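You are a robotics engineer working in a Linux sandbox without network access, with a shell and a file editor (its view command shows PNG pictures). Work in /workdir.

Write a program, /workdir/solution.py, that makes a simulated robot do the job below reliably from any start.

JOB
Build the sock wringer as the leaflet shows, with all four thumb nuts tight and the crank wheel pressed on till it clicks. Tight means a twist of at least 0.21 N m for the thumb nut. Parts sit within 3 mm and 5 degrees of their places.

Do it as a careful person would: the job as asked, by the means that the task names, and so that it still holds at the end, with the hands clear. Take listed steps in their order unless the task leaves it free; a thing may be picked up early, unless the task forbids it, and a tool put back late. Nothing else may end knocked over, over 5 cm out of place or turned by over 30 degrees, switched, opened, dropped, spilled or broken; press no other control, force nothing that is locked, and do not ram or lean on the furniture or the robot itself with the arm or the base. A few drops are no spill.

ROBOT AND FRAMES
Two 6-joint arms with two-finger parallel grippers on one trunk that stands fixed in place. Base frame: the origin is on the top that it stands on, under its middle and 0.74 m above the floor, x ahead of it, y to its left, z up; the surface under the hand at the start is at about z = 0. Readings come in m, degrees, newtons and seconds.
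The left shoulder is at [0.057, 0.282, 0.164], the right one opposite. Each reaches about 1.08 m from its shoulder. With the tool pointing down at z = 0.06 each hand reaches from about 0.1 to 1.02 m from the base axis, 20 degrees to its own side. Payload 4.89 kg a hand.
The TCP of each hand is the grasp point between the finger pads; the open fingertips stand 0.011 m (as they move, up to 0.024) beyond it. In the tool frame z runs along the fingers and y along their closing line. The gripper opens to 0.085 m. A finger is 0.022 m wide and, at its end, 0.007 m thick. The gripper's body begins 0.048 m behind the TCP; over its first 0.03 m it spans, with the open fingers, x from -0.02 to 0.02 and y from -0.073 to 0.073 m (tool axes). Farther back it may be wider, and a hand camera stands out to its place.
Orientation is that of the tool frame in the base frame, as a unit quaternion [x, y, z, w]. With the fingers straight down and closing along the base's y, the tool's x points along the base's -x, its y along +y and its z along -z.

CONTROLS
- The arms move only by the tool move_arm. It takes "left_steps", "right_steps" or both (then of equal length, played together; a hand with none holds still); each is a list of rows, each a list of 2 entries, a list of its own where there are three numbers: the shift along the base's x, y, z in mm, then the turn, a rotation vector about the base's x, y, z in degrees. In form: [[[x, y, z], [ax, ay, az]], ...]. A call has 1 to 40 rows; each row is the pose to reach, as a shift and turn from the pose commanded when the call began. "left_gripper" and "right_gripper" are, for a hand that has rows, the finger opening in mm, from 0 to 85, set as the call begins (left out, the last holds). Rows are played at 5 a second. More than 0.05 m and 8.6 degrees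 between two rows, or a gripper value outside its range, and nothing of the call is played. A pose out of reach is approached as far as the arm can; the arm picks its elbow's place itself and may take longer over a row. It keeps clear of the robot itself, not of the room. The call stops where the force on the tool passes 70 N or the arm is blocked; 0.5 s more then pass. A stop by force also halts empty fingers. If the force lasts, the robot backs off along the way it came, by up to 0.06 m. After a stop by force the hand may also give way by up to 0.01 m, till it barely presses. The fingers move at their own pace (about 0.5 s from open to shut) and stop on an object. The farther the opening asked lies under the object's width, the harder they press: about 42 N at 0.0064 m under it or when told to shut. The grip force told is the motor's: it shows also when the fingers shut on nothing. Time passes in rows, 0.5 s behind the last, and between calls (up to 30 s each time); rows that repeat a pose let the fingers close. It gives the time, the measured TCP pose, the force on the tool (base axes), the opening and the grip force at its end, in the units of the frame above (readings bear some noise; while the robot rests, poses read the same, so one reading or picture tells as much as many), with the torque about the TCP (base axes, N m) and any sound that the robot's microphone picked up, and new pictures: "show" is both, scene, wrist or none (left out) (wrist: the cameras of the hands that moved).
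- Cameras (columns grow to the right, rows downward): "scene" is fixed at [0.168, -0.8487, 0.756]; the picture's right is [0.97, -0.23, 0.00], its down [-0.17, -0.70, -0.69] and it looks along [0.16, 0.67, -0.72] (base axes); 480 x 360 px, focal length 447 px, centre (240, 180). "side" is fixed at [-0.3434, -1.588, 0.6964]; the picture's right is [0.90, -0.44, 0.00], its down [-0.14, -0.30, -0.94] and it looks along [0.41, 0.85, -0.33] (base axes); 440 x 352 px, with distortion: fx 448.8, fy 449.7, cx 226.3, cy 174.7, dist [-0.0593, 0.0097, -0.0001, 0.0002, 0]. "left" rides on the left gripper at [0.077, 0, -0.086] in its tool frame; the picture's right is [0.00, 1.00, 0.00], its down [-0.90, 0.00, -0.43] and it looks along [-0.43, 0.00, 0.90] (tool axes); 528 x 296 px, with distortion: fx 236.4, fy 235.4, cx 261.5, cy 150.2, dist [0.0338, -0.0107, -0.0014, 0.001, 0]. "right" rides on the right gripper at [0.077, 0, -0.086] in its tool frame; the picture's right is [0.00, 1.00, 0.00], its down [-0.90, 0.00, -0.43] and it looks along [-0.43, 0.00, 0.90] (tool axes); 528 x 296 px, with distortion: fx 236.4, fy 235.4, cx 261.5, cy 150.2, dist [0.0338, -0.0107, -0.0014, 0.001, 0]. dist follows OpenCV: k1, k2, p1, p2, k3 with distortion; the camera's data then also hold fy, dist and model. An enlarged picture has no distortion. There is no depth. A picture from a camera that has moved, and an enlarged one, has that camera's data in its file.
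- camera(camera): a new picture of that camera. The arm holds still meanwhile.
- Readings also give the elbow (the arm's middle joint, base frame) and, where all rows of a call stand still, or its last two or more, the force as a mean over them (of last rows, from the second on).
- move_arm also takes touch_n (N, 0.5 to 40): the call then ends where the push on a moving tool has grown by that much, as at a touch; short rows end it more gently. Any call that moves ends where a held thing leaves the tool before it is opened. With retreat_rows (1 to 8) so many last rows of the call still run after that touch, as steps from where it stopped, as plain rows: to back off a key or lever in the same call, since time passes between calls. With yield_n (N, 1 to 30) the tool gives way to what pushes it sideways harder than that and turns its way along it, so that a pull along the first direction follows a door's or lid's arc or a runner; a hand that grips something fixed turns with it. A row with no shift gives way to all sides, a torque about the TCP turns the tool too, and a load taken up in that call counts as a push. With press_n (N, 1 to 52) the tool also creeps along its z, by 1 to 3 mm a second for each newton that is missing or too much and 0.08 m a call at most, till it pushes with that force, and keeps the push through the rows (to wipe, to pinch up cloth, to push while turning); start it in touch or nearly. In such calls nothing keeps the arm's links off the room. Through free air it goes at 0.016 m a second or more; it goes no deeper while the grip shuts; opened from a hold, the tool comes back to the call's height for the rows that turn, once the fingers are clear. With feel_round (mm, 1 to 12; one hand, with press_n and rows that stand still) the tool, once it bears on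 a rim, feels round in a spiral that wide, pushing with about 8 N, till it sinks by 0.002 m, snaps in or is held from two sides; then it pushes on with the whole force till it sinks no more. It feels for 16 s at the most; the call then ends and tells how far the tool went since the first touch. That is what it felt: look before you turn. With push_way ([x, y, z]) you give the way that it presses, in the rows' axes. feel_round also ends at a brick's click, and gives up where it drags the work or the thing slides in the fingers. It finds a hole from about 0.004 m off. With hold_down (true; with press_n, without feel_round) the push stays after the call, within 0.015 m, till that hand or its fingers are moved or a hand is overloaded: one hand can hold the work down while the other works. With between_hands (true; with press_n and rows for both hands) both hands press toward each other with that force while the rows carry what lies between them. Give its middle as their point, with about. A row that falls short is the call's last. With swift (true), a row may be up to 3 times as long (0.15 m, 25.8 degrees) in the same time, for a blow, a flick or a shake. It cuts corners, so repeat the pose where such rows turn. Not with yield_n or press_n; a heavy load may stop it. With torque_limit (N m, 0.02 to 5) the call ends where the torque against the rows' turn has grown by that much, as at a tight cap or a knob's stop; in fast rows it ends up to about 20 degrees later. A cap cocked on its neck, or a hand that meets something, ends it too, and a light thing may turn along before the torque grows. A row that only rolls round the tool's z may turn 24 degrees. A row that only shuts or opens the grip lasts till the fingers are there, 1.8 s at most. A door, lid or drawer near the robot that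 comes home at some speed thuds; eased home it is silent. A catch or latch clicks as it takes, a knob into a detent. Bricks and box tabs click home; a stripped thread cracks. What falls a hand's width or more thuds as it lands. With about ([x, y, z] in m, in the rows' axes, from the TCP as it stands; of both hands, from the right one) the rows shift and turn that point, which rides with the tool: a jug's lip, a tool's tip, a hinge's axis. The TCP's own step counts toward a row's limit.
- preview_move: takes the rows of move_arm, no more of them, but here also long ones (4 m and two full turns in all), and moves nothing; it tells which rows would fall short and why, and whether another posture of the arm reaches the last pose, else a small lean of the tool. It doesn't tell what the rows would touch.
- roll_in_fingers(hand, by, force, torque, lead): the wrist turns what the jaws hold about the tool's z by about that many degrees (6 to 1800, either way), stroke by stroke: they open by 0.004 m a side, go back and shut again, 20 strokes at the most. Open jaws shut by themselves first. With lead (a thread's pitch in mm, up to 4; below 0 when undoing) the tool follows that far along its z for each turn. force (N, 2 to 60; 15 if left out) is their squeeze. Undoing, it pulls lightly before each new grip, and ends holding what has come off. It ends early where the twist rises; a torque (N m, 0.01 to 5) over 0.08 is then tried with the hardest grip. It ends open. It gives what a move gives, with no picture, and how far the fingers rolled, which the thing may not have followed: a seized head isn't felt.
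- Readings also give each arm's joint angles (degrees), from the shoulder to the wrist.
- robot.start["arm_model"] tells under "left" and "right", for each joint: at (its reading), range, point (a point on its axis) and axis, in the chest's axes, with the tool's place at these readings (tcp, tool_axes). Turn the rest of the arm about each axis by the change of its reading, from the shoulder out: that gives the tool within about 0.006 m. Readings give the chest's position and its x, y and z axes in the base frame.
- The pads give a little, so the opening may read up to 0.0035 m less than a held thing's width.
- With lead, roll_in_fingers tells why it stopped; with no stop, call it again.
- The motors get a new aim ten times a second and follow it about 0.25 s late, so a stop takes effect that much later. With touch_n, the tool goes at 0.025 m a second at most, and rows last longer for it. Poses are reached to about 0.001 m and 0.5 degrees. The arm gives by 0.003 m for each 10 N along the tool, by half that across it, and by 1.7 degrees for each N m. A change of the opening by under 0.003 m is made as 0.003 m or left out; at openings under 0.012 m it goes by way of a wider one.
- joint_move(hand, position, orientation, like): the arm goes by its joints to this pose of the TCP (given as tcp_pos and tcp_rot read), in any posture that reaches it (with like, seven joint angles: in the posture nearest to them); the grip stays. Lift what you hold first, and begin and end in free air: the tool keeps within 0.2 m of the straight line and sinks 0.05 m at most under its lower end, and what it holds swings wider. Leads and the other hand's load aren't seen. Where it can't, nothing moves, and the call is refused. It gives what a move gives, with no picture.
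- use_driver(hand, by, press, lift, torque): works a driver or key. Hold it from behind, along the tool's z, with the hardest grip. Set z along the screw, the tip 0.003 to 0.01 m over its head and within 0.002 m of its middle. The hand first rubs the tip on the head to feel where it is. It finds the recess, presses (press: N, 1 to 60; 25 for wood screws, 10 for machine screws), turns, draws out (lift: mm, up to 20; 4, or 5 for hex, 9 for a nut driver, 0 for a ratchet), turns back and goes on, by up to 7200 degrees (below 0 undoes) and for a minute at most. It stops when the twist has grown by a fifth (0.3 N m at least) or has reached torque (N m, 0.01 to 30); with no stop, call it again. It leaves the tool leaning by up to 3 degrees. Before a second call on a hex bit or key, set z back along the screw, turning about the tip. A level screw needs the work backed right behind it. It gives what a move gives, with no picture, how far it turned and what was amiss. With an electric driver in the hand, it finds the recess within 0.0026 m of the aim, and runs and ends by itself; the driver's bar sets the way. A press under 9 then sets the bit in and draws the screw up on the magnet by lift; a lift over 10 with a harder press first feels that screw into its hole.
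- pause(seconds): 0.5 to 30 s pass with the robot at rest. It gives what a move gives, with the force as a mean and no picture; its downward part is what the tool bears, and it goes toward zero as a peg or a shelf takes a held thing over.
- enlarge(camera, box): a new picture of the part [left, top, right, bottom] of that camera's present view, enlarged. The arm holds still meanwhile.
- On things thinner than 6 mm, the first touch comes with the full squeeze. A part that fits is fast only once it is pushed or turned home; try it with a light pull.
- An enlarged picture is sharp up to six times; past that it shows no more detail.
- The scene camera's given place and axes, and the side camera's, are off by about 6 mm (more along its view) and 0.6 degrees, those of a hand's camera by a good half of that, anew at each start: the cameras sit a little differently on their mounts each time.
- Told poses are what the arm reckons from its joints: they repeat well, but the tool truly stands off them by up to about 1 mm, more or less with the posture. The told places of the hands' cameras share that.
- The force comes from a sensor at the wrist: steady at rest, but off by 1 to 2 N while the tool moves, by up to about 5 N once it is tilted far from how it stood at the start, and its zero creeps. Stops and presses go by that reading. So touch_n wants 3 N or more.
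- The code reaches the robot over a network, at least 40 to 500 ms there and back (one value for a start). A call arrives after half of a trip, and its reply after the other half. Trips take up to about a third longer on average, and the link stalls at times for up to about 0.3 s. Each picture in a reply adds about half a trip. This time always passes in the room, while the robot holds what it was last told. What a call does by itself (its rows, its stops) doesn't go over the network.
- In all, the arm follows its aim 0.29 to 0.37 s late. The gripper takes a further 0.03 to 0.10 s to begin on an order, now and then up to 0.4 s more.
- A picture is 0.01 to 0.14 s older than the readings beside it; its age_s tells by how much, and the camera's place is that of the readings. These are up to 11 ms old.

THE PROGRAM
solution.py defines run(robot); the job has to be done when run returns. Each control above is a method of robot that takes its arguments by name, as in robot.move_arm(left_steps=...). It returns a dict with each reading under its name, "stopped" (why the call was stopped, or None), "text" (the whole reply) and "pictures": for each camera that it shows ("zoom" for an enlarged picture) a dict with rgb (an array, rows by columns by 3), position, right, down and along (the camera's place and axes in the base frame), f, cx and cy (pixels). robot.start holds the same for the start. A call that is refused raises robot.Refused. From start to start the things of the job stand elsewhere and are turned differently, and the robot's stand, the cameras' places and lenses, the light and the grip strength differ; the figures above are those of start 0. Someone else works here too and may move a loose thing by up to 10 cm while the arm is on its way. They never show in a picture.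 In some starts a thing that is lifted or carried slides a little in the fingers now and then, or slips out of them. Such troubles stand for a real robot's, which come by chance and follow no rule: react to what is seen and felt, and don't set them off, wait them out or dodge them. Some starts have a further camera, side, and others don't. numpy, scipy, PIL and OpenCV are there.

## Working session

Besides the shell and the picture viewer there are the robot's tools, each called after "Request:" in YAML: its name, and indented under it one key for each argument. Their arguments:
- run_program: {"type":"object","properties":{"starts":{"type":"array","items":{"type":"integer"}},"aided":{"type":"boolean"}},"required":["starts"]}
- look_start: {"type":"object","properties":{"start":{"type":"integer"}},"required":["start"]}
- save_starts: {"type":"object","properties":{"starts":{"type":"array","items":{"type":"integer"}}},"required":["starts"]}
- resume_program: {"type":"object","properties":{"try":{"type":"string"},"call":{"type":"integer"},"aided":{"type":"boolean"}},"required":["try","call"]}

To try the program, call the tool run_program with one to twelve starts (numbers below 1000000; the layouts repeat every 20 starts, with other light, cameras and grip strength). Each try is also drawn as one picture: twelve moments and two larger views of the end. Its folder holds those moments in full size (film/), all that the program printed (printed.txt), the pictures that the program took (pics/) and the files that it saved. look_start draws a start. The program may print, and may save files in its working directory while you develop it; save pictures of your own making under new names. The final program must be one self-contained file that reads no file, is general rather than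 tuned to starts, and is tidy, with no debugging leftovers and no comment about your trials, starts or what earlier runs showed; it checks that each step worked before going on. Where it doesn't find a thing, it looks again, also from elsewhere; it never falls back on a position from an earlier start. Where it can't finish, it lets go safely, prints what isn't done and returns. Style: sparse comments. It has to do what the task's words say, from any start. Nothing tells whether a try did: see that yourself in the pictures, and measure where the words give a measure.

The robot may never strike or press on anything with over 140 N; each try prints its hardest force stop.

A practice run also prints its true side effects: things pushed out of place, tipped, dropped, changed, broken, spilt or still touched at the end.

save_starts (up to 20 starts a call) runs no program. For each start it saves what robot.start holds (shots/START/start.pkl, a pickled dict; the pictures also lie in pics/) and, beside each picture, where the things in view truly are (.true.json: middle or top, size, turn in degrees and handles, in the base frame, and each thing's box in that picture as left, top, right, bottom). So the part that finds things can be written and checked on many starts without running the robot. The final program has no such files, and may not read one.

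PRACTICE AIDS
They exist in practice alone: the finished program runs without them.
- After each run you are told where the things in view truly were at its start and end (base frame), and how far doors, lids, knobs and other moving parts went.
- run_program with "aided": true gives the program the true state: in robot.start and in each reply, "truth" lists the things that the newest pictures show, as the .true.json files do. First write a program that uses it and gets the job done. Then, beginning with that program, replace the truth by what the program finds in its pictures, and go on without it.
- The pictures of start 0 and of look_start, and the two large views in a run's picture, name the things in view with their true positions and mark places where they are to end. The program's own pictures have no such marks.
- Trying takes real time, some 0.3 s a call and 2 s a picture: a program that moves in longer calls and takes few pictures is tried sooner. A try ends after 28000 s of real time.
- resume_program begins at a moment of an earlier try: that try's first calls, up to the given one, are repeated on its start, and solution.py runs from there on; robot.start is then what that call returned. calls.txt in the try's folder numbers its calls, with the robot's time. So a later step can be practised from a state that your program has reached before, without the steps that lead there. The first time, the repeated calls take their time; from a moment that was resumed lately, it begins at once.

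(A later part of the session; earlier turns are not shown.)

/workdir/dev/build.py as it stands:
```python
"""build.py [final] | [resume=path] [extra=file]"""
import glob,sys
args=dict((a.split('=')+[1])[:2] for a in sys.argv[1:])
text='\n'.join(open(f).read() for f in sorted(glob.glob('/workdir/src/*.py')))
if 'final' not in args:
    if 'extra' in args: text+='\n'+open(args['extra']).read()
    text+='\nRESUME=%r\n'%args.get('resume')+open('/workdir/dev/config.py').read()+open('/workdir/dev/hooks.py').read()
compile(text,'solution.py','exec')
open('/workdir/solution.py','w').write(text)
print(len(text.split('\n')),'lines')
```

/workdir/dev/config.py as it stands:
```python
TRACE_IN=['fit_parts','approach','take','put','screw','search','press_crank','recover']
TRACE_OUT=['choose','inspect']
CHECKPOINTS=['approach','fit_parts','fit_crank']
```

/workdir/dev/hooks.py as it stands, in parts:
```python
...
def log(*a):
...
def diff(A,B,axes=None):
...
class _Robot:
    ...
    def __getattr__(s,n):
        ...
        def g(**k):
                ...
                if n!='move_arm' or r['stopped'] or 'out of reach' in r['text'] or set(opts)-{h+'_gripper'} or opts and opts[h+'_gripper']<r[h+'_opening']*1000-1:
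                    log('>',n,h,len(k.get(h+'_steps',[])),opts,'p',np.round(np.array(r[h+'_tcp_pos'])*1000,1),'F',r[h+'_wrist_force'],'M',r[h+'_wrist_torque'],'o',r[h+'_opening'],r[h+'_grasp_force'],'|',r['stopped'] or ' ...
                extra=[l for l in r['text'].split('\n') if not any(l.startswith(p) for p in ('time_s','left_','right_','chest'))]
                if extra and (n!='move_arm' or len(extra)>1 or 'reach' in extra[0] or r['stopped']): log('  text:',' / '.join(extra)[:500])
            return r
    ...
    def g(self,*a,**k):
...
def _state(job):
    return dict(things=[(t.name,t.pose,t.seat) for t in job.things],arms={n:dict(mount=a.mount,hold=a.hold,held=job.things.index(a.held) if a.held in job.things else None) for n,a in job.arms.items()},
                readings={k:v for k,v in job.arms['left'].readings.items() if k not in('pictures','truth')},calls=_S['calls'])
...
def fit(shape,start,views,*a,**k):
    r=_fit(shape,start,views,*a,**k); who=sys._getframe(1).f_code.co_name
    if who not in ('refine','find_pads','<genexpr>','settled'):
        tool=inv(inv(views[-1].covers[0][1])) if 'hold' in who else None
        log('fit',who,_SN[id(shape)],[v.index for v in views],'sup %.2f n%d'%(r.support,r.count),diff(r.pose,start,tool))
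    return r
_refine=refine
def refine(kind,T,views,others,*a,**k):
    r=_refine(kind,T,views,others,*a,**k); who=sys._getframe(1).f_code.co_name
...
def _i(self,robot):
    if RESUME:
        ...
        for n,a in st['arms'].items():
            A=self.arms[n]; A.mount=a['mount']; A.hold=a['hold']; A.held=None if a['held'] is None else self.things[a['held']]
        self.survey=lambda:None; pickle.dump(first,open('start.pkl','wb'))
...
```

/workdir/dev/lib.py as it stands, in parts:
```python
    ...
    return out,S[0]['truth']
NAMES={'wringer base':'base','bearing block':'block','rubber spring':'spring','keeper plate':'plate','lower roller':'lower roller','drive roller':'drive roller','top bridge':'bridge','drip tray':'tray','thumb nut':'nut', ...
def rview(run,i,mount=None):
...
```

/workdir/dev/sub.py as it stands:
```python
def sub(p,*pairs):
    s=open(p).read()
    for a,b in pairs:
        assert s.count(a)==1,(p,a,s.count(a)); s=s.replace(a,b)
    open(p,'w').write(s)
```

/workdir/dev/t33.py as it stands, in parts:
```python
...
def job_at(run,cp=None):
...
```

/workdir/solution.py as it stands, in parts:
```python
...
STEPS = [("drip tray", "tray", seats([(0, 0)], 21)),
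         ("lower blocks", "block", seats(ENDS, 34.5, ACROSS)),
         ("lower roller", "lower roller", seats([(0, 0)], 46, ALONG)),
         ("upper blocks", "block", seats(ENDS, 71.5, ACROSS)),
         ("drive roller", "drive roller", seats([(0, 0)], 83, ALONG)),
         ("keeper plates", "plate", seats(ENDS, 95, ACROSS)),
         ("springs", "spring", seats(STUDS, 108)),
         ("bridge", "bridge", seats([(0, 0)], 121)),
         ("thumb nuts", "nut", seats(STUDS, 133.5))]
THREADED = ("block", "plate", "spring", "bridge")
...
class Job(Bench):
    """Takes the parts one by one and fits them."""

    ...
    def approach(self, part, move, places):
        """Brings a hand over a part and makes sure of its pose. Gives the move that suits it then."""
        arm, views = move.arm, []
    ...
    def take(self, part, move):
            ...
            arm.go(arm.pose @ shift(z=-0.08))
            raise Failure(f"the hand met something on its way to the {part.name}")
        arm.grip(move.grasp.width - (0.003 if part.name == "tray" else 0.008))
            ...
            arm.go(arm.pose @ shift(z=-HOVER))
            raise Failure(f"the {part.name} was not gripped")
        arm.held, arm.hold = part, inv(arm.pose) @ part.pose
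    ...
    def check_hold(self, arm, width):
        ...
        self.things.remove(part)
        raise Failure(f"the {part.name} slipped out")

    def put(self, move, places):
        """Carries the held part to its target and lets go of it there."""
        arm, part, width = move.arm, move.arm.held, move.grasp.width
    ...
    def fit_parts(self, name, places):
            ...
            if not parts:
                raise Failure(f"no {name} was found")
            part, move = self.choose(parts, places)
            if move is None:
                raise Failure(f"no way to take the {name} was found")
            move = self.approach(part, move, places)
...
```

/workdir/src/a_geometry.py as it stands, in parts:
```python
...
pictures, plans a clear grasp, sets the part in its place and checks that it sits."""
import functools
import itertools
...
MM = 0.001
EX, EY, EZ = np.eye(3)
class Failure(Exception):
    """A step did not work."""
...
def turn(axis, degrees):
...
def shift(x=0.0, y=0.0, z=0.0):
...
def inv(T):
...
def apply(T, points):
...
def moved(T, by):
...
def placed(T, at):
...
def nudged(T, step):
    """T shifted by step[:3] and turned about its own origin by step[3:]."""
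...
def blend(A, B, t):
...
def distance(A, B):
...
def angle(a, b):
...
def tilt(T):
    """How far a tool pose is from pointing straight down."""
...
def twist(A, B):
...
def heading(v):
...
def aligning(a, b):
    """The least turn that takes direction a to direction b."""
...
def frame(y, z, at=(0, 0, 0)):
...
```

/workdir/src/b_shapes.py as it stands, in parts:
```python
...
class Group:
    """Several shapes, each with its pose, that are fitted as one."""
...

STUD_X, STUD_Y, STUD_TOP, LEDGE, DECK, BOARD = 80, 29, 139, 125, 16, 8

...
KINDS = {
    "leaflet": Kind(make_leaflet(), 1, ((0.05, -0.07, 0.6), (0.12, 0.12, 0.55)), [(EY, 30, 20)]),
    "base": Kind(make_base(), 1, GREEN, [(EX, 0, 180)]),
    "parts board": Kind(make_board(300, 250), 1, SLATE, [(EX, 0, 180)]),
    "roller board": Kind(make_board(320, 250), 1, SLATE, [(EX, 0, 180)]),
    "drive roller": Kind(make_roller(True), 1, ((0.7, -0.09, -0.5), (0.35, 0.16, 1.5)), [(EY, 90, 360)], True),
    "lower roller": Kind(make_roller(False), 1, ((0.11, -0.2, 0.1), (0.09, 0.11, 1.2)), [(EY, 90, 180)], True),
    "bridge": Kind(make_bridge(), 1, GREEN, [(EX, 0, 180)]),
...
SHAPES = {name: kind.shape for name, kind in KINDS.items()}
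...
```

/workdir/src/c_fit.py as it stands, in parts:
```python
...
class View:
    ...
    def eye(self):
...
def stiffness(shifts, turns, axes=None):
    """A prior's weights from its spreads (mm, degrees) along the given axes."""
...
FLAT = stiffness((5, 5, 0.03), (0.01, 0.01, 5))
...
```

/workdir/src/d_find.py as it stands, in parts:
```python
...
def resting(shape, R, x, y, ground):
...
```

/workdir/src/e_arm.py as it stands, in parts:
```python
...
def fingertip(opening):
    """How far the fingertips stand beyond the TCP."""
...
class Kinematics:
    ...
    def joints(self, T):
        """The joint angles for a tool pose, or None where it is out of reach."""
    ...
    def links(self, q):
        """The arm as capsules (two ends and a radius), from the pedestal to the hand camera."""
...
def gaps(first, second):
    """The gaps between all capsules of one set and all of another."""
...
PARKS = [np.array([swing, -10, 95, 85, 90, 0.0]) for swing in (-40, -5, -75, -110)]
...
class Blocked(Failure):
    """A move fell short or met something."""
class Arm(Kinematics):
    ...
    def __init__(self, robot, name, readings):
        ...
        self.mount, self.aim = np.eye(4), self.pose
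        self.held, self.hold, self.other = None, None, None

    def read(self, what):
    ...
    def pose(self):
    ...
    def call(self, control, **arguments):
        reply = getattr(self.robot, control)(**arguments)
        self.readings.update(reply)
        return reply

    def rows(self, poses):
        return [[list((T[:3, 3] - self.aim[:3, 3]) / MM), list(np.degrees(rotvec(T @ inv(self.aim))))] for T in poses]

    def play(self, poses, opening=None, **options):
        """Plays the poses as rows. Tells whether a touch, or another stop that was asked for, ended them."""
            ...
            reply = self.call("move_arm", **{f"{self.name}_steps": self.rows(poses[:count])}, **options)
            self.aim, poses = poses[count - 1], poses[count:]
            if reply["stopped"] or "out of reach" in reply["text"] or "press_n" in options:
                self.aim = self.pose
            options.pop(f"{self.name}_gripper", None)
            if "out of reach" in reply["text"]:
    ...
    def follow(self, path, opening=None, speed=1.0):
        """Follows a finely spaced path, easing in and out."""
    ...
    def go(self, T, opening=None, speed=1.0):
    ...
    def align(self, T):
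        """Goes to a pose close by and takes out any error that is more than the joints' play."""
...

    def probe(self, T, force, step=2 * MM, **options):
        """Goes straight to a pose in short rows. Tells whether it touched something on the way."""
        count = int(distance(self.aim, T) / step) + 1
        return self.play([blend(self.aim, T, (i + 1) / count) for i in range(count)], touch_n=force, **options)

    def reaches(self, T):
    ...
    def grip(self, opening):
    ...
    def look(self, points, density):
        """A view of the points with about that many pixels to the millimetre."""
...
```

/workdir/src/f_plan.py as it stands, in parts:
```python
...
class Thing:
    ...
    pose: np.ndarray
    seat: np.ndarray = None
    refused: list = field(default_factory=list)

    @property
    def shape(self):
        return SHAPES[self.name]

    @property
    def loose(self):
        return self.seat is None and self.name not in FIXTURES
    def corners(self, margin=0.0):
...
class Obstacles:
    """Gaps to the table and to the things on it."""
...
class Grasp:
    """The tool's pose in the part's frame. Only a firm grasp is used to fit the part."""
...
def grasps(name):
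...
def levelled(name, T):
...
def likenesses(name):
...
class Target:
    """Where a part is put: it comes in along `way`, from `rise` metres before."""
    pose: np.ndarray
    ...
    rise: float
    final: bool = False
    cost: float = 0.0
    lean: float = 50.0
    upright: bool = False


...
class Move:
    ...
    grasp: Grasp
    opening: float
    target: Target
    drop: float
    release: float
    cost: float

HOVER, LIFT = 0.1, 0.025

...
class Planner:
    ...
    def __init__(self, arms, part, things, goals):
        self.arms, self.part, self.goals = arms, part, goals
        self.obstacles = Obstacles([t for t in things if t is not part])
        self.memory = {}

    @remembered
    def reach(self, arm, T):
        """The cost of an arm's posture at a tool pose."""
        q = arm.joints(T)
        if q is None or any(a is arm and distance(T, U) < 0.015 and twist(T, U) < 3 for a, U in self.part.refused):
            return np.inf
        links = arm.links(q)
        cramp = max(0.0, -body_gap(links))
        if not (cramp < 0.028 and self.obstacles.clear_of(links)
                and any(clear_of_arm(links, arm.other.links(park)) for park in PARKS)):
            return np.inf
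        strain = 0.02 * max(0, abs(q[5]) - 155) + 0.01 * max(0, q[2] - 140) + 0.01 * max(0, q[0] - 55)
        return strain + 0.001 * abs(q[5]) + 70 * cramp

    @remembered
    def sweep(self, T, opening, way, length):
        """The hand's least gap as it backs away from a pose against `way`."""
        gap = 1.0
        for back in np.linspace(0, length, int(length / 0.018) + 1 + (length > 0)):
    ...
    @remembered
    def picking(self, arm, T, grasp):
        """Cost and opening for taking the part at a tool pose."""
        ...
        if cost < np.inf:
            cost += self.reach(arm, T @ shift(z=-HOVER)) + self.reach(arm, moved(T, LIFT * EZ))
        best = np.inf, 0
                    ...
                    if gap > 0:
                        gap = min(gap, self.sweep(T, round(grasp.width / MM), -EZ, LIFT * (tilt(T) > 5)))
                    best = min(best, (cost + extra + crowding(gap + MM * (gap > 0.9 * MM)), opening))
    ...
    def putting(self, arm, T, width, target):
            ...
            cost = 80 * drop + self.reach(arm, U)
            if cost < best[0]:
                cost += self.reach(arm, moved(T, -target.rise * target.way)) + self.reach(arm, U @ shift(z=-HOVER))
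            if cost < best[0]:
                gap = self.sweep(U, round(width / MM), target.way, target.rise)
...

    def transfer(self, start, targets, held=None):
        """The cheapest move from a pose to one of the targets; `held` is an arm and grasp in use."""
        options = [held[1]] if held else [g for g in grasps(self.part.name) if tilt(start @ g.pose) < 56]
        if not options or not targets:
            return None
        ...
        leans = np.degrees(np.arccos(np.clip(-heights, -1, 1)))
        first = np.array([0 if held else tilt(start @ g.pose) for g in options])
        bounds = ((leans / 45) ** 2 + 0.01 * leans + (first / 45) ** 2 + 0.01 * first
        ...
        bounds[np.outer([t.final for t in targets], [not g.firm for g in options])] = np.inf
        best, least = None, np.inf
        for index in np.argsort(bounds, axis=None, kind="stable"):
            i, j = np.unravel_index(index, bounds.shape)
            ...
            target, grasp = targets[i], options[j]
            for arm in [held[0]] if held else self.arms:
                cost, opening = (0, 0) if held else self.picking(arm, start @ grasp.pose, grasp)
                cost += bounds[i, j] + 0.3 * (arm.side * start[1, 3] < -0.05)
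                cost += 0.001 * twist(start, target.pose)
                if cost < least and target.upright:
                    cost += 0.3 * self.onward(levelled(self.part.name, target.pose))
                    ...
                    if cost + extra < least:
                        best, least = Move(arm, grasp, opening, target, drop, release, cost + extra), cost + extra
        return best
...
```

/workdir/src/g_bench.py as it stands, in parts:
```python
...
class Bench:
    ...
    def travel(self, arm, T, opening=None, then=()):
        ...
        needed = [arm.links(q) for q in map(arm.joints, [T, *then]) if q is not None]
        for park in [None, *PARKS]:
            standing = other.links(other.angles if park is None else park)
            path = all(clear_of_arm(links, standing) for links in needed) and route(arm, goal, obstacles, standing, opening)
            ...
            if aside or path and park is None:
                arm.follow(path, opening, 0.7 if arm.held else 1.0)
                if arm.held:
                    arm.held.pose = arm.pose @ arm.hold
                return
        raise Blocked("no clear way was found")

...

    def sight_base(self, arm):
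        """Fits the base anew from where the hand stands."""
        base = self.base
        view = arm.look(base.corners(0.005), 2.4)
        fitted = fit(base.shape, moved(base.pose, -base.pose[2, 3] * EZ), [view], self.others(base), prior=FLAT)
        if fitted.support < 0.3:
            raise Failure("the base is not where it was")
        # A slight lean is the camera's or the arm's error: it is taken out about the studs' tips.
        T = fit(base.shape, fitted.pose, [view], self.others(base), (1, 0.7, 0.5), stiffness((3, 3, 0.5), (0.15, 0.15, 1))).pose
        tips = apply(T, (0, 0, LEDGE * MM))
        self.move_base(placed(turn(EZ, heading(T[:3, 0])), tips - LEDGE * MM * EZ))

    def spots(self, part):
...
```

```bash
cd /workdir; cp -r src dev/src_v1; python3 - <<'E'
exec(open('dev/sub.py').read())
sub('src/e_arm.py',
('''        self.held, self.hold, self.other = None, None, None
''','''        self.other, self.held, self.hold, self.taken, self.steadying = None, None, None, None, False
'''),
('''        reply = getattr(self.robot, control)(**arguments)
        self.readings.update(reply)
''','''        try:
            reply = getattr(self.robot, control)(**arguments)
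        except self.robot.Refused as refusal:
            raise Blocked(str(refusal)) from None
        self.readings.update(reply)
        if self.held:
            self.held.pose = self.pose @ self.hold
'''),
('''            self.aim, poses = poses[count - 1], poses[count:]
            if reply["stopped"] or "out of reach" in reply["text"] or "press_n" in options:
                self.aim = self.pose
''','''            start, self.aim, poses = self.aim, poses[count - 1], poses[count:]
            if "on the row's line" in reply["text"]:
                way = self.aim[:3, 3] - start[:3, 3]
                self.aim = blend(start, self.aim, (self.pose - start)[:3, 3] @ way / max(way @ way, 1e-12))
            elif reply["stopped"] or "out of reach" in reply["text"] or "press_n" in options:
                self.aim = self.pose
'''),
('''    def probe(self, T, force, step=2 * MM, **options):
        """Goes straight to a pose in short rows. Tells whether it touched something on the way."""
        count = int(distance(self.aim, T) / step) + 1
        return self.play([blend(self.aim, T, (i + 1) / count) for i in range(count)], touch_n=force, **options)
''','''    def probe(self, by, force, step=2 * MM):
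        """Shifts the tool in short rows. Tells whether it touched something on the way."""
        count = int(np.linalg.norm(by) / step) + 1
        return self.play([moved(self.aim, by * (i + 1) / count) for i in range(count)], touch_n=force)

    def press(self, way, force, **options):
        self.play([self.aim] * 3, press_n=force, push_way=[float(v) for v in way], **options)

    def roll(self, degrees, torque):
        """Turns a nut stroke by stroke, following its thread. Tells whether the torque was reached."""
        reply = self.call("roll_in_fingers", hand=self.name, by=degrees, force=15, torque=torque, lead=int(np.sign(degrees)))
        self.aim = self.pose
        return "torque" in (reply["stopped"] or "")

    def withdraw(self, opening, length=0.1):
        """Opens the fingers and draws the hand back along them."""
        self.held, self.steadying = None, False
        self.grip(opening)
        self.go(self.aim @ shift(z=-length), speed=0.5)
'''))
sub('src/f_plan.py',
('''    refused: list = field(default_factory=list)
''','''    refused: list = field(default_factory=list)
    setbacks: list = field(default_factory=list)
'''),
('''    final: bool = False
    cost: float = 0.0
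    lean: float = 50.0
    upright: bool = False
''','''    seat: np.ndarray = None
    cost: float = 0.0
    lean: float = 50.0
    upright: bool = False

    @property
    def final(self):
        return self.seat is not None
'''),
('''"""Where a part is put: it comes in along `way`, from `rise` metres before."""''','''"""Where a part is put: it comes in along `way`, from `rise` metres before. A seat is in the base's frame."""'''),
('''    opening: float
    target: Target
''','''    opening: float
    lift: float
    target: Target
'''),
('''        self.obstacles = Obstacles([t for t in things if t is not part])
        self.memory = {}
''','''        self.obstacles = Obstacles([t for t in things if t is not part])
        self.base = next(t for t in things if t.name == "base")
        self.memory = {}

    @remembered
    def lift(self, start):
        """How far the part goes straight up at first: from the base, till it is over the studs."""
        cloud = apply(inv(self.base.pose) @ start, self.part.shape.cloud)
        inside = (np.abs(cloud[:, :2]) < self.base.shape.high[:2] - 0.008).all(1).any()
        return max(LIFT, inside * (ABOVE - cloud[:, 2].min()))
'''),
('HOVER, LIFT = 0.1, 0.025','HOVER, LIFT, ABOVE = 0.1, 0.025, (STUD_TOP + 12) * MM'),
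('''    def picking(self, arm, T, grasp):''','''    def picking(self, arm, T, grasp, lift):'''),
('self.reach(arm, moved(T, LIFT * EZ))','self.reach(arm, moved(T, lift * EZ))'),
('-EZ, LIFT * (tilt(T) > 5)))','-EZ, lift * (tilt(T) > 5)))'),
('''            if cost < best[0]:
                gap = self.sweep(U, round(width / MM), target.way, target.rise)
''','''            if cost < best[0] and target.way[2] > -0.5 and self.steadying(arm, T, target.way) is None:
                break
            if cost < best[0]:
                gap = self.sweep(U, round(width / MM), target.way, target.rise)
'''),
('''    def transfer(self, start, targets, held=None):
        """The cheapest move from a pose to one of the targets; `held` is an arm and grasp in use."""
        options = [held[1]] if held else [g for g in grasps(self.part.name) if tilt(start @ g.pose) < 56]
''','''    @remembered
    def steadying(self, arm, T, way):
        """A tool pose in which the other hand holds the wringer by its handle while this one pushes along `way`."""
        working = [arm.links(arm.joints(U)) for U in (T, T @ shift(z=-HOVER))]
        options = []
        for x, flip, lean in itertools.product((-30, 0, 30), (1, -1), (0, -15, 15)):
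            U = self.base.pose @ shift(x * MM, 0, (HANDLE_FOOT + 2) * MM) @ turn(EY, lean) @ frame(flip * EY, -EZ)
            poses = [U @ shift(z=-fingertip(0.016) - back) for back in (0, 0.06)]
            cost = sum(self.reach(arm.other, V) for V in poses) + abs(lean) / 10
            if cost < np.inf:
                room = min(gaps(arm.other.links(arm.other.joints(V))[2:], links).min() for V in poses for links in working)
                options += [(cost - 10 * min(room, 0.1) + 3 * (U - self.base.pose)[:3, 3] @ way, poses[0])] * (room > 0.05)
        return min(options, key=lambda option: option[0], default=(0, None))[1]

    def transfer(self, start, targets):
        """The cheapest move from a pose to one of the targets."""
        options = [g for g in grasps(self.part.name) if tilt(start @ g.pose) < 62]
'''),
('np.array([0 if held else tilt(start @ g.pose) for g in options])','np.array([tilt(start @ g.pose) for g in options])'),
('''        best, least = None, np.inf
        for index''','''        best, least, lift = None, np.inf, self.lift(start)
        for index'''),
('''            for arm in [held[0]] if held else self.arms:
                cost, opening = (0, 0) if held else self.picking(arm, start @ grasp.pose, grasp)
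                cost += bounds[i, j] + 0.3 * (arm.side * start[1, 3] < -0.05)
                cost += 0.001 * twist(start, target.pose)
''','''            for arm in self.arms:
                cost, opening = self.picking(arm, start @ grasp.pose, grasp, lift)
                cost += bounds[i, j] + 0.001 * twist(start, target.pose) + 1.5 * self.part.setbacks.count(arm)
                cost += 5 * max(0.0, 0.02 - arm.side * start[1, 3])
'''),
('Move(arm, grasp, opening, target,','Move(arm, grasp, opening, lift, target,'))
sub('src/b_shapes.py',('STUD_X, STUD_Y, STUD_TOP, LEDGE, DECK, BOARD = 80, 29, 139, 125, 16, 8','STUD_X, STUD_Y, STUD_TOP, LEDGE, DECK, BOARD, HANDLE_FOOT = 80, 29, 139, 125, 16, 8, 126'))
sub('src/g_bench.py',
('''        for park in [None, *PARKS]:
''','''        for park in [None] if other.held or other.steadying else [None, *PARKS]:
'''),
('''                arm.follow(path, opening, 0.7 if arm.held else 1.0)
                if arm.held:
                    arm.held.pose = arm.pose @ arm.hold
                return
''','''                return arm.follow(path, opening, 0.7 if arm.held else 1.0)
'''),
('''    def sight_base(self, arm):
        """Fits the base anew from where the hand stands."""
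        base = self.base
        view = arm.look(base.corners(0.005), 2.4)
        fitted = fit(base.shape, moved(base.pose, -base.pose[2, 3] * EZ), [view], self.others(base), prior=FLAT)
        if fitted.support < 0.3:
            raise Failure("the base is not where it was")
        # A slight lean is the camera's or the arm's error: it is taken out about the studs' tips.
        T = fit(base.shape, fitted.pose, [view], self.others(base), (1, 0.7, 0.5), stiffness((3, 3, 0.5), (0.15, 0.15, 1))).pose
        tips = apply(T, (0, 0, LEDGE * MM))
        self.move_base(placed(turn(EZ, heading(T[:3, 0])), tips - LEDGE * MM * EZ))
''','''    def stack(self):
        """The base with the parts that have no play on it as one shape, and all else."""
        members = [t for t in self.things if t.seat is not None and t.name in ("block", "plate", "bridge")]
        group = Group([(self.base.shape, np.eye(4))] + [(t.shape, t.seat) for t in members])
        return group, self.others(self.base, *members)

    def sight_base(self, view, close=False):
        """Fits the base anew. A close view goes by the parts on it too, and only trims what is known."""
        shape, others = self.stack() if close else (self.base.shape, self.others(self.base))
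        start = moved(self.base.pose, -self.base.pose[2, 3] * EZ)
        if close:
            fitted = fit(shape, start, [view], others, (2, 1.2, 0.7, 0.5), stiffness((1, 1, 0.3), (0.05, 0.05, 0.4)))
        else:
            fitted = fit(shape, start, [view], others, (4, 3, 2, 1.2, 0.7, 0.5), FLAT)
        if fitted.support < 0.35:
            raise Failure("the base is not where it was")
        self.move_base(placed(turn(EZ, heading(fitted.pose[:3, 0])), fitted.pose[:3, 3]))

    def find_base(self, view):
        """Finds the base again, with what is on it, near where it stood."""
        old, (shape, others) = self.base.pose, self.stack()
        region = old[:2, 3] + np.array([[-0.13], [0.13]])
        hints = sorted(search(KINDS["base"], view, region, lambda x, y: 0.0, ()), key=lambda hint: -hint[0])
        starts = [T if T[:3, 0] @ old[:3, 0] > 0 else T @ turn(EZ, 180) for _, T in hints[:6]]
        fits = [fit(shape, T, [view], (), (8, 5, 3, 1.5, 1, 0.6), FLAT) for T in [moved(old, -old[2, 3] * EZ), *starts]]
        best = max(fits, key=lambda f: f.support)
        if best.support > 0.3:
            self.move_base(best.pose)

    def look_over(self, point):
        """A wide view of a spot's surroundings, by the hand that gets there."""
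        x, y = np.clip(point[:2], (0.14, -0.58), (0.47, 0.58))
        for name in ("left", "right") if y > 0 else ("right", "left"):
            with suppress(Blocked):
                return self.overview(name, x, y)
        raise Blocked("no hand gets a view")
'''))
E
cat > src/h_job.py <<'E'
# ---------------------------------------------------------------- the job

def seats(places, z, R=np.eye(4)):
    return [placed(R, np.array([x, y, z]) * MM) for x, y in places]


def crank_seat(outward):
    """The crank's place, handle down, on the shaft end that points this way."""
    return frame(np.cross(outward, -EZ), outward, (113 * outward + 83 * EZ) * MM)


ENDS = [(-STUD_X, 0), (STUD_X, 0)]
STUDS = [(-STUD_X, -STUD_Y), (STUD_X, STUD_Y), (-STUD_X, STUD_Y), (STUD_X, -STUD_Y)]
ACROSS, ALONG = turn(EZ, 90), turn(EY, 90)
STEPS = [("drip tray", "tray", seats([(0, 0)], 21)),
         ("lower blocks", "block", seats(ENDS, 34.5, ACROSS)),
         ("lower roller", "lower roller", seats([(0, 0)], 46, ALONG)),
         ("upper blocks", "block", seats(ENDS, 71.5, ACROSS)),
         ("drive roller", "drive roller", seats([(0, 0)], 83, ALONG)),
         ("keeper plates", "plate", seats(ENDS, 95, ACROSS)),
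         ("springs", "spring", seats(STUDS, 108)),
         ("top bridge", "bridge", seats([(0, 0)], 121)),
         ("thumb nuts", "nut", seats(STUDS, 133.5)),
         ("crank wheel", "crank", [crank_seat(EX), crank_seat(-EX)])]
# Parts that no stud guides: how high over its seat each gets a last look, and how far it may be off (mm).
UNGUIDED = {"tray": (9, 2.0), "lower roller": (28, 1.2), "drive roller": (28, 1.2)}
# How else than upright a part may be put down, with the effort of righting it from there.
STANCES = {"block": [(turn(EX, 90), 6.5), (turn(EX, -90), 6.5), (turn(EY, 90), 6), (turn(EY, -90), 6)]}
NUT_TORQUE = 0.3


def density(part):
    return float(np.clip(0.16 / part.shape.reach, 2.4, 6))


class Job(Bench):
    """Takes the parts one by one and fits them."""

    def vacant(self, name, places):
        seated = [t for t in self.things if t.seat is not None]
        if name == "crank":
            shafts = [t.seat[:3, 2] for t in seated if t.name == "drive roller"]
            places = [seat for seat in places if all(seat[:3, 2] @ shaft > 0 for shaft in shafts)]
        return [seat for seat in places if all(distance(seat, t.seat) > 0.005 for t in seated)]

    def undone(self):
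        return [step for step in STEPS if self.vacant(*step[1:])]

    # -------------------------------------------------------- choosing

    def goals(self, name, places):
        options = [(seat, 0.0) for seat in self.vacant(name, places)]
        if name == "drive roller":
            ways = [places[0], places[0] @ turn(EY, 180)]
            efforts = [min(20.0, self.crank_effort(seat[:3, 2])) for seat in ways]
            options = [(seat, effort - min(efforts)) for seat, effort in zip(ways, efforts)]
        goals = []
        for seat, cost in options:
            way, rise, lean = -EZ, ABOVE - apply(seat, SHAPES[name].cloud)[:, 2].min(), 40 if "roller" in name else 15
            if name == "crank":
                way, rise, lean = -(self.base.pose @ seat)[:3, 2], 0.03, 62
            goals += [Target(self.base.pose @ seat @ same, way, rise, seat @ same, cost, lean) for same in likenesses(name)]
        return goals

    def crank_effort(self, outward):
        """How hard it will be to press the crank onto the finished wringer from this side."""
        things = [t for t in self.things if not t.loose]
        things += [Thing(name, self.base.pose @ seat) for _, name, places in STEPS[:-1] for seat in places]
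        seat = crank_seat(outward)
        crank = Thing("crank", self.base.pose @ seat)
        planner, target = Planner(self.arms.values(), crank, things, []), Target(crank.pose, -crank.pose[:3, 2], 0.03, seat)
        usable = [g for g in grasps("crank") if tilt(g.pose) < 62 and tilt(crank.pose @ g.pose) < 47]
        return min(planner.putting(arm, crank.pose @ g.pose, g.width, target)[0] + tilt(g.pose) / 30 + 3 * (arm.side > 0)
                   for arm in self.arms.values() for g in usable[::2])

    def stagings(self, part):
        targets = []
        stances = [] if "roller" in part.name else [(same, 0) for same in likenesses(part.name) if same[0, 0] > 0.99]
        for rank, (x, y, _) in enumerate(self.spots(part)):
            for (stance, effort), yaw in itertools.product(stances + STANCES.get(part.name, []), range(0, 360, 30)):
                T = resting(part.shape, turn(EZ, yaw) @ stance, x, y, self.ground(x, y))
                targets.append(Target(T, -EZ, 0.05, cost=2.5 + effort + 0.15 * rank, upright=not effort))
        return targets

    def choose(self, parts, goals):
        """The part that is easiest to bring to one of the goals, with its first move."""
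        planners = [Planner(self.arms.values(), part, self.things, goals) for part in parts]
        options = [(p.part, p.transfer(p.part.pose, goals)) for p in planners]
        if not any(move and move.cost < 3.5 for _, move in options):
            options += [(p.part, p.transfer(p.part.pose, self.stagings(p.part))) for p in planners]
        return min((option for option in options if option[1]), key=lambda option: option[1].cost, default=(None, None))

    # -------------------------------------------------------- taking

    def approach(self, part, move, goals):
        """Brings a hand over a part and makes sure of its pose. Gives the move that suits it then."""
        arm, views = move.arm, []
        self.park(arm.other)
        grasp = part.pose @ move.grasp.pose
        over = placed(aligning(grasp[:3, 2], -EZ) @ grasp, grasp[:3, 3] + max(0.13, move.lift + 0.03) * EZ)
        for T in sorted([over @ shift(y=side * 0.08) for side in (1, -1)], key=lambda T: distance(T, arm.pose)):
            if not views:
                with suppress(Blocked):
                    self.travel(arm, T, move.opening)
                    views.append(arm.look(part.corners(0.008), density(part)))
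        for _ in range(4):
            grasp = part.pose @ move.grasp.pose
            self.travel(arm, grasp @ shift(z=-HOVER), move.opening, [grasp])
            views.append(arm.look(part.corners(0.008), density(part)))
            if not self.inspect(part, views):
                self.things.remove(part)
                raise Failure(f"the {part.name} is not where it was")
            for _ in range(10):
                _, move = self.choose([part], goals)
                if move is None or move.arm is not arm:
                    return None
                grasp = part.pose @ move.grasp.pose
                if twist(grasp, arm.pose) > 40 or arm.reaches(grasp):
                    break
                part.refused.append((arm, grasp))
            if distance(grasp @ shift(z=-HOVER), arm.pose) < 0.03 and twist(grasp, arm.pose) < 16:
                return move
        return None

    def take(self, part, move):
        arm, grasp, width = move.arm, part.pose @ move.grasp.pose, move.grasp.width
        arm.go(grasp @ shift(z=-HOVER), move.opening)
        arm.align(grasp @ shift(z=-0.045))
        if arm.probe(0.045 * grasp[:3, 2], 7, 4 * MM):
            arm.withdraw(move.opening, 0.08)
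            raise Failure(f"the hand met something on its way to the {part.name}")
        arm.grip(width - (0.003 if part.name == "tray" else 0.008))
        if abs(arm.opening - width + MM) > 3.5 * MM:
            arm.withdraw(move.opening)
            raise Failure(f"the {part.name} was not gripped")
        arm.held, arm.hold, arm.taken = part, inv(arm.pose) @ part.pose, (arm.aim, move)
        if move.lift <= LIFT:
            lifted = moved(arm.aim, LIFT * EZ)
            arm.follow([lifted, lifted @ shift(z=-0.045)], speed=0.4)
        elif arm.probe(move.lift * EZ, 12, 3 * MM):
            raise Failure(f"the {part.name} is stuck")

    def check_hold(self, arm):
        """Measures how the part sits in the fingers, for it may have slid."""
        part, (_, move) = arm.held, arm.taken
        if arm.opening < move.grasp.width - 5 * MM:
            raise Failure(f"the {part.name} slipped out")
        view = arm.look(part.corners(0.01), 1.5 * density(part))
        tool = arm.pose
        best = fit(part.shape, part.pose, [view], (), (1.2, 0.7, 0.5), stiffness((0.3, 0.3, 0.15), (0.2, 0.5, 0.2), tool))
        least = best.support + 0.1
        for down, degrees in itertools.product((0, 0.004, 0.008), (0, -7, 7)):
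            start = nudged(part.pose, np.r_[-down * EZ, np.radians(degrees) * tool[:3, 1]])
            slid = fit(part.shape, start, [view], prior=stiffness((1.5, 0.3, 4), (0.3, 6, 0.3), tool))
            if slid.support > least:
                best, least = slid, slid.support
        if best.support < 0.25 or distance(best.pose, part.pose) > 0.008 or twist(best.pose, part.pose) > 12:
            raise Failure(f"the {part.name} has slid too far in the fingers")
        part.pose, arm.hold = best.pose, inv(tool) @ best.pose

    # -------------------------------------------------------- putting

    def aim_at(self, arm, target, short, close=False):
        """Measures the hold and the base, and lines the part up `short` metres before its target."""
        self.check_hold(arm)
        if target.final:
            self.sight_base(arm.look(self.base.corners(0.005), 2.4), close)
            target.pose = self.base.pose @ target.seat
        arm.align(moved(target.pose @ inv(arm.hold), -short * target.way))

    @staticmethod
    def left_to_go(arm, target):
        return float((target.pose - arm.held.pose)[:3, 3] @ target.way)

    def put(self, move):
        """Carries the held part to its target and lets go of it there."""
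        arm, part, target = move.arm, move.arm.held, move.target
        seat_it = {"nut": self.screw, "crank": self.press_on}.get(part.name, self.thread)
        if part.name in UNGUIDED or not target.final:
            seat_it = self.lay
        T = target.pose @ inv(arm.hold)
        self.travel(arm, moved(T, -target.rise * target.way), then=[T])
        for _ in range(3):
            self.aim_at(arm, target, target.rise, part.name == "crank" and target.final)
            if seat_it(move):
                break
            arm.go(moved(arm.aim, (self.left_to_go(arm, target) - target.rise) * target.way), speed=0.3)
        else:
            raise Failure(f"the {part.name} did not go into its place")
        arm.withdraw(move.release)
        part.pose, part.seat = levelled(part.name, target.pose), target.seat
        part.refused.clear()
        if arm.other.steadying:
            arm.other.withdraw(0.03, 0.06)
        if target.final:
            self.verify(arm, part)

    def lay(self, move):
        arm, target = move.arm, move.target
        short = UNGUIDED[arm.held.name][0] * MM if target.final else 0.008
        if not arm.probe((self.left_to_go(arm, target) - short) * target.way, 10, 4 * MM):
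            if target.final:
                self.aim_at(arm, target, short, close=True)
            arm.probe((short + 0.003) * target.way, 4)
        return self.left_to_go(arm, target) < (2 if target.final else 5) * MM

    def thread(self, move):
        """Lowers a part over its studs, feeling round wherever it catches."""
        arm, target = move.arm, move.target
        for yaw in (0, 0, 0, 0.7, -1.4, 0.7):
            if yaw:
                arm.go(placed(turn(EZ, yaw) @ arm.aim, arm.aim[:3, 3] + MM * EZ))
            arm.probe((self.left_to_go(arm, target) - (move.drop or -0.003)) * target.way, 5, 3 * MM)
            if self.left_to_go(arm, target) < move.drop + 2.5 * MM:
                return True
            on_tips = apply(arm.held.pose, arm.held.shape.cloud)[:, 2].min() > (LEDGE + 4) * MM
            arm.press(target.way, 7, feel_round=4 if on_tips else 2)
        return False

    def screw(self, move):
        """Sets a nut on its stud and turns it down till it is tight."""
        arm, target, part, hold = move.arm, move.target, move.arm.held, move.arm.hold
        arm.probe((self.left_to_go(arm, target) - 0.002) * target.way, 4, 1.5 * MM)
        arm.press(target.way, 5, feel_round=3)
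        if not 3.5 * MM < self.left_to_go(arm, target) < 7.5 * MM:
            return False
        axis = part.pose[:3, 3]
        for _ in range(9):
            tight, left = arm.roll(900, NUT_TORQUE), self.left_to_go(arm, target)
            if tight and left < 1.8 * MM:
                return True
            if tight:
                break
            upright = aligning(part.pose[:3, 2], EZ) @ part.pose
            arm.align(placed(upright, (*axis[:2], target.pose[2, 3] + max(left, 0))) @ inv(hold))
        for _ in range(4):
            if arm.opening > move.grasp.width + 2 * MM:
                arm.roll(-900, NUT_TORQUE)
        return False

    def press_on(self, move):
        """Pushes the crank onto the shaft till it clicks, while the other hand holds the wringer."""
        arm, target, holder = move.arm, move.target, move.arm.other
        if not holder.steadying:
            T = Planner(self.arms.values(), arm.held, self.things, []).steadying(arm, target.pose @ inv(arm.hold), target.way)
            if T is None:
                raise Blocked("the other hand can't hold the wringer")
            self.travel(holder, T @ shift(z=-0.06), 0.03, [T])
            holder.steadying = True
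            if holder.probe(0.06 * T[:3, 2], 8, 4 * MM) and distance(holder.pose, T) > 0.005:
                raise Failure("the hand met something on its way to the bridge")
            holder.grip(0.008)
            holder.press(-EZ, 35, hold_down=True)
            self.aim_at(arm, target, target.rise, close=True)
        arm.probe((self.left_to_go(arm, target) - 0.002) * target.way, 5)
        for _ in range(2):
            arm.press(target.way, 50, feel_round=4)
            if "click" in arm.readings["text"]:
                arm.probe(-0.002 * target.way, 3, 0.5 * MM)
                return True
        return False

    def verify(self, arm, part):
        """Looks whether a part sits in its seat; if not, it counts as loose again."""
        view = arm.look(part.corners(0.02), density(part))
        if part.name in UNGUIDED:
            self.sight_base(view, close=True)
        fitted = refine(KINDS[part.name], part.pose, [view], self.others(part), thorough=True)
        off = np.abs((fitted.pose - part.pose)[:3, 3] @ self.base.pose[:3, :3]) / MM
        lean = angle(fitted.pose[:3, 2], part.pose[:3, 2])
        slack = 1 + 0.3 * part.setbacks.count("seat")
        if part.name in UNGUIDED:
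            wrong = off[0] > UNGUIDED[part.name][1] * slack or off[1] > 2.5 or off[2] > 3 or lean > 2 * slack
        else:
            wrong = off.max() > 5 * slack
        if wrong and fitted.support > 0.55:
            part.pose, part.seat = levelled(part.name, fitted.pose), None
            part.setbacks.append("seat")

    # -------------------------------------------------------- setbacks

    def put_back(self, arm):
        """Empties a hand: what it still holds goes back to where it was taken."""
        part, (origin, move) = arm.held, arm.taken
        if arm.opening < move.grasp.width - 5 * MM:
            self.things.remove(part)
            return arm.withdraw(move.opening, 0.06)
        rise = max(move.lift, 0.04)
        try:
            if np.linalg.norm((arm.pose - origin)[:2, 3]) > 0.002:
                self.travel(arm, moved(origin, rise * EZ))
        finally:
            arm.probe((origin[2, 3] - arm.aim[2, 3] - 0.003) * EZ, 5, 3 * MM)
            arm.withdraw(move.opening)

    def free_hands(self):
        for arm in self.arms.values():
            with suppress(Failure):
                if arm.steadying:
                    arm.withdraw(0.03, 0.06)
        for arm in self.arms.values():
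            with suppress(Failure):
                if arm.held:
                    self.put_back(arm)

    def recover(self, spot):
        """Empties the hands, then looks over the wringer and the spot where something went wrong."""
        self.free_hands()
        with suppress(Failure):
            view = self.look_over(self.base.pose[:3, 3])
            self.find_base(view)
            self.update([view, self.look_over(spot)])

    def advance(self, name, places):
        """Takes one part a move further."""
        if not any(t.loose for t in self.named(name)):
            self.search([name], STATIONS + FURTHER)
        parts, goals = [t for t in self.named(name) if t.loose], self.goals(name, places)
        part, move = self.choose([t for t in parts if "seat" in t.setbacks] or parts, goals)
        if move is None:
            raise Failure(f"no way to take the {name} was found" if parts else f"no {name} was found")
        self.spot, arm = part.pose[:3, 3], move.arm
        try:
            move = self.approach(part, move, goals)
            if move:
                self.take(part, move)
                self.put(move)
        except Blocked:
            part.setbacks.append(arm)
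            raise

    def build(self):
        self.survey()
        tries = collections.Counter()
        while self.undone():
            title, name, places = self.undone()[0]
            tries[title] += 1
            if tries[title] > 6 + 4 * len(places):
                raise Failure(f"the {title} could not be fitted")
            self.spot = self.base.pose[:3, 3]
            try:
                self.advance(name, places)
            except Failure:
                self.recover(self.spot)

    def finish(self):
        self.free_hands()
        for arm in self.arms.values():
            with suppress(Failure):
                self.park(arm)


def run(robot):
    job = Job(robot)
    try:
        job.build()
    except Failure as trouble:
        print(f"Stopped: {trouble}. Not done: {', '.join(step[0] for step in job.undone())}.")
    job.finish()
E
sed -i 's/^import functools/import collections\nimport functools/' src/a_geometry.py
python3 - <<'E'
exec(open('/workdir/dev/sub.py').read())
sub('/workdir/dev/hooks.py',
("dict(mount=a.mount,hold=a.hold,","dict(mount=a.mount,aim=a.aim,hold=a.hold,"),
("A.mount=a['mount']; A.hold","A.mount=a['mount']; A.aim=a.get('aim',A.pose); A.hold"),
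("_SN[id(shape)],[v.index","_SN.get(id(shape),'stack'),[v.index"),
("if who not in ('refine','find_pads','<genexpr>','settled'):","if who not in ('refine','find_pads','<genexpr>','settled','<listcomp>') and not (who=='check_hold' and 'prior' in k):"),
("_refine=refine\n","""_ch=Job.check_hold
def _c(self,arm):
    T=arm.held.pose; _ch(self,arm); log('hold',diff(arm.held.pose,T,arm.pose))
Job.check_hold=_c
_refine=refine
"""),
("""                extra=[l for l in r['text'].split('\\n') if not any(l.startswith(p) for p in ('time_s','left_','right_','chest'))]""",
"""                extra=[l for l in r['text'].split('\\n') if not any(l.startswith(p) for p in ('time_s','left_','right_','chest','stopped','truth','left joints','right joints'))]"""),
("if extra and (n!='move_arm' or len(extra)>1 or 'reach' in extra[0] or r['stopped']):","if extra:"),
("'|',r['stopped'] or '')","'|',(r['stopped'] or '').replace('the force on the tool changed by as much as was asked','TOUCH').replace('; the commanded pose now lies on the row\\'s line, as far along as the tool got','').replace('; the commanded pose is now the measured one',' (M)').replace('stopped in ','').replace(' hand)',')'))"),
)
open('/workdir/dev/config.py','w').write("""TRACE_IN=['advance','approach','take','put','screw','search','press_on','recover','put_back','verify']
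TRACE_OUT=['choose','inspect','crank_effort']
CHECKPOINTS=['advance','finish']
""")
E
cat > dev/t38.py <<'E'
exec(open('/workdir/dev/t33.py').read().split("if __name__")[0])
job=job_at('021_start8',48)
B=job.base; L=job.named('leaflet')[0]
for (x,y,h,lx,ly) in ((340,-142,-83,596,-139),(365,-110,-2,596,-67),(392,-142,55,596,-140),(377,-151,118,596,-150),(340,15,89,596,18),(404,-148,81,596,-148),(370,-100,30,596,-100),(370,-100,150,596,-100)):
    job.move_base(placed(turn(EZ,h),(x*MM,y*MM,0))); L.pose=placed(L.pose,(lx*MM,ly*MM,L.pose[2,3])); t=time.time()
    print(x,y,h,[round(job.crank_effort(e),2) for e in (EX,-EX)],'%.1fs'%(time.time()-t))
E
python3 dev/t38.py
```

```text
Traceback (most recent call last):
  File "/workdir/dev/t38.py", line 6, in <module>
    print(x,y,h,[round(job.crank_effort(e),2) for e in (EX,-EX)],'%.1fs'%(time.time()-t))
                       ~~~~~~~~~~~~~~~~^^^
  File "/workdir/src/h_job.py", line 73, in crank_effort
    return min(planner.putting(arm, crank.pose @ g.pose, g.width, target)[0] + tilt(g.pose) / 30 + 3 * (arm.side > 0)
  File "/workdir/src/h_job.py", line 73, in <genexpr>
    return min(planner.putting(arm, crank.pose @ g.pose, g.width, target)[0] + tilt(g.pose) / 30 + 3 * (arm.side > 0)
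               ~~~~~~~~~~~~~~~^^^^^^^^^^^^^^^^^^^^^^^^^^^^^^^^^^^^^^^^^^^
  File "/workdir/src/f_plan.py", line 236, in putting
    if cost < best[0] and target.way[2] > -0.5 and self.steadying(arm, T, target.way) is None:
                                                   ~~~~~~~~~~~~~~^^^^^^^^^^^^^^^^^^^^
  File "/workdir/src/f_plan.py", line 163, in lookup
    self.memory[key] = method(self, *arguments)
                       ~~~~~~^^^^^^^^^^^^^^^^^^
  File "/workdir/src/f_plan.py", line 256, in steadying
    options += [(cost - 10 * min(room, 0.1) + 3 * (U - self.base.pose)[:3, 3] @ way, poses[0])] * (room > 0.05)
               ~~~~~~~~~~~~~~~~~~~~~~~~~~~~~~~~~~~~~~~~~~~~~~~~~~~~~~~~~~~~~~~~~~~~~~~~~~~~~~~~~^~~~~~~~~~~~~~~
TypeError: can't multiply sequence by non-int of type 'numpy.bool'
```

```bash
cd /workdir; python3 - <<'E'
exec(open('dev/sub.py').read())
sub('src/f_plan.py',
('''                options += [(cost - 10 * min(room, 0.1) + 3 * (U - self.base.pose)[:3, 3] @ way, poses[0])] * (room > 0.05)
''','''                if room > 0.05:
                    options.append((cost - 10 * min(room, 0.1) + abs(x) / 100, poses[0]))
'''),
('def steadying(self, arm, T, way):','def steadying(self, arm, T):'),
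(' while this one pushes along `way`."""',' while this one works at T."""'),
('self.steadying(arm, T, target.way)','self.steadying(arm, T)'))
sub('src/h_job.py',('inv(arm.hold), target.way)','inv(arm.hold))'))
E
python3 dev/t38.py
```

```text
340 -142 -83 [np.float64(1.7), np.float64(4.91)] 1.2s
365 -110 -2 [inf, np.float64(2.5)] 0.7s
392 -142 55 [np.float64(4.69), np.float64(2.44)] 0.8s
377 -151 118 [np.float64(4.75), np.float64(1.56)] 1.2s
340 15 89 [np.float64(4.78), np.float64(1.87)] 1.3s
404 -148 81 [np.float64(4.74), np.float64(1.83)] 1.2s
370 -100 30 [np.float64(5.15), np.float64(3.53)] 0.5s
370 -100 150 [np.float64(2.5), np.float64(2.02)] 0.9s
```

```bash
cd /workdir; cat > dev/x7.py <<'E'
def run(robot):
    job=Job(robot); arm=next(a for a in job.arms.values() if a.held); part=arm.held
    goals=job.goals('nut',STEPS[8][2]); tg=min(goals,key=lambda g:distance(g.pose,part.pose)+twist(g.pose,part.pose)/1e4)
    move=Move(arm,Grasp(inv(arm.hold),0.0276,0,True),0.04,LIFT,tg,0,0.04,0); arm.taken=(arm.pose,move)
    job.put(move)
    r=robot.camera(camera='left'); log([t for t in r.get('truth',[])])
    job.build(); job.finish()
    for c in ('scene','right'):
        r=robot.camera(camera=c); log([t for t in r.get('truth',[]) if 'nut' in t['name'] or 'crank' in t['name']])
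E
python3 dev/build.py resume=/workdir/runs/021_start8/cp0614.pkl extra=dev/x7.py
```

```text
2157 lines
```

Request:
resume_program:
  try: "021_start8"
  call: 614
  aided: true

```text
start 8: the program ran to its end; ended at 1285 s after 39 calls; force stops 0; side effects: wr nut3 is still touched; picture: runs/024_start8/film.png
truly, at the start (base frame, m): wringer base middle [0.368, -0.097, 0.069], turned 69.0 degrees; bearing block middle [0.453, 0.321, 0.027], turned -97.0 degrees; rubber spring middle [0.301, 0.317, 0.016], turned 118.0 degrees; bearing block middle [0.417, 0.227, 0.027], turned 83.0 degrees; rubber spring middle [0.493, 0.254, 0.016], turned 164.0 degrees; bearing block middle [0.445, 0.178, 0.027], turned -90.0 degrees; rubber spring middle [0.483, 0.071, 0.008], turned 144.0 degrees; bearing block middle [0.422, 0.081, 0.027], turned 139.0 degrees; rubber spring middle [0.279, 0.118, 0.016], turned -90.0 degrees; keeper plate middle [0.322, 0.235, 0.013], turned -104.0 degrees; keeper plate middle [0.345, 0.145, 0.013], turned 0.0 degrees; lower roller middle [0.222, -0.375, 0.026], turned 180.0 degrees; drive roller middle [0.29, -0.383, 0.026], turned 180.0 degrees; top bridge middle [0.378, -0.375, 0.019], turned -90.0 degrees; drip tray middle [0.477, -0.335, 0.013], turned -90.0 degrees; thumb nut middle [0.241, 0.287, 0.016], turned 66.0 degrees
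truly, at the end (base frame, m): wringer base middle [0.368, -0.097, 0.069], turned 69.0 degrees; bearing block middle [0.396, -0.022, 0.034], turned -111.0 degrees; rubber spring middle [0.424, -0.032, 0.108], turned 79.0 degrees; bearing block middle [0.339, -0.172, 0.034], turned 69.0 degrees; rubber spring middle [0.37, -0.012, 0.108], turned 78.0 degrees; bearing block middle [0.339, -0.172, 0.071], turned -111.0 degrees; rubber spring middle [0.311, -0.161, 0.108], turned -177.0 degrees; bearing block middle [0.397, -0.021, 0.071], turned 69.0 degrees; rubber spring middle [0.366, -0.182, 0.108], turned -156.0 degrees; keeper plate middle [0.397, -0.021, 0.095], turned -111.0 degrees; keeper plate middle [0.339, -0.171, 0.095], turned -112.0 degrees; lower roller middle [0.367, -0.097, 0.046], turned -21.0 degrees; drive roller middle [0.365, -0.105, 0.083], turned 159.0 degrees; top bridge middle [0.368, -0.097, 0.127], turned -111.0 degrees; drip tray middle [0.369, -0.096, 0.021], turned -111.0 degrees; thumb nut middle [0.241, 0.287, 0.016], turned 66.0 degrees
CRASH Blocked('a pose was out of reach') File "solution.py", line 1013, in play
calls 653 sim 1285 real 1894 cpu 2
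```

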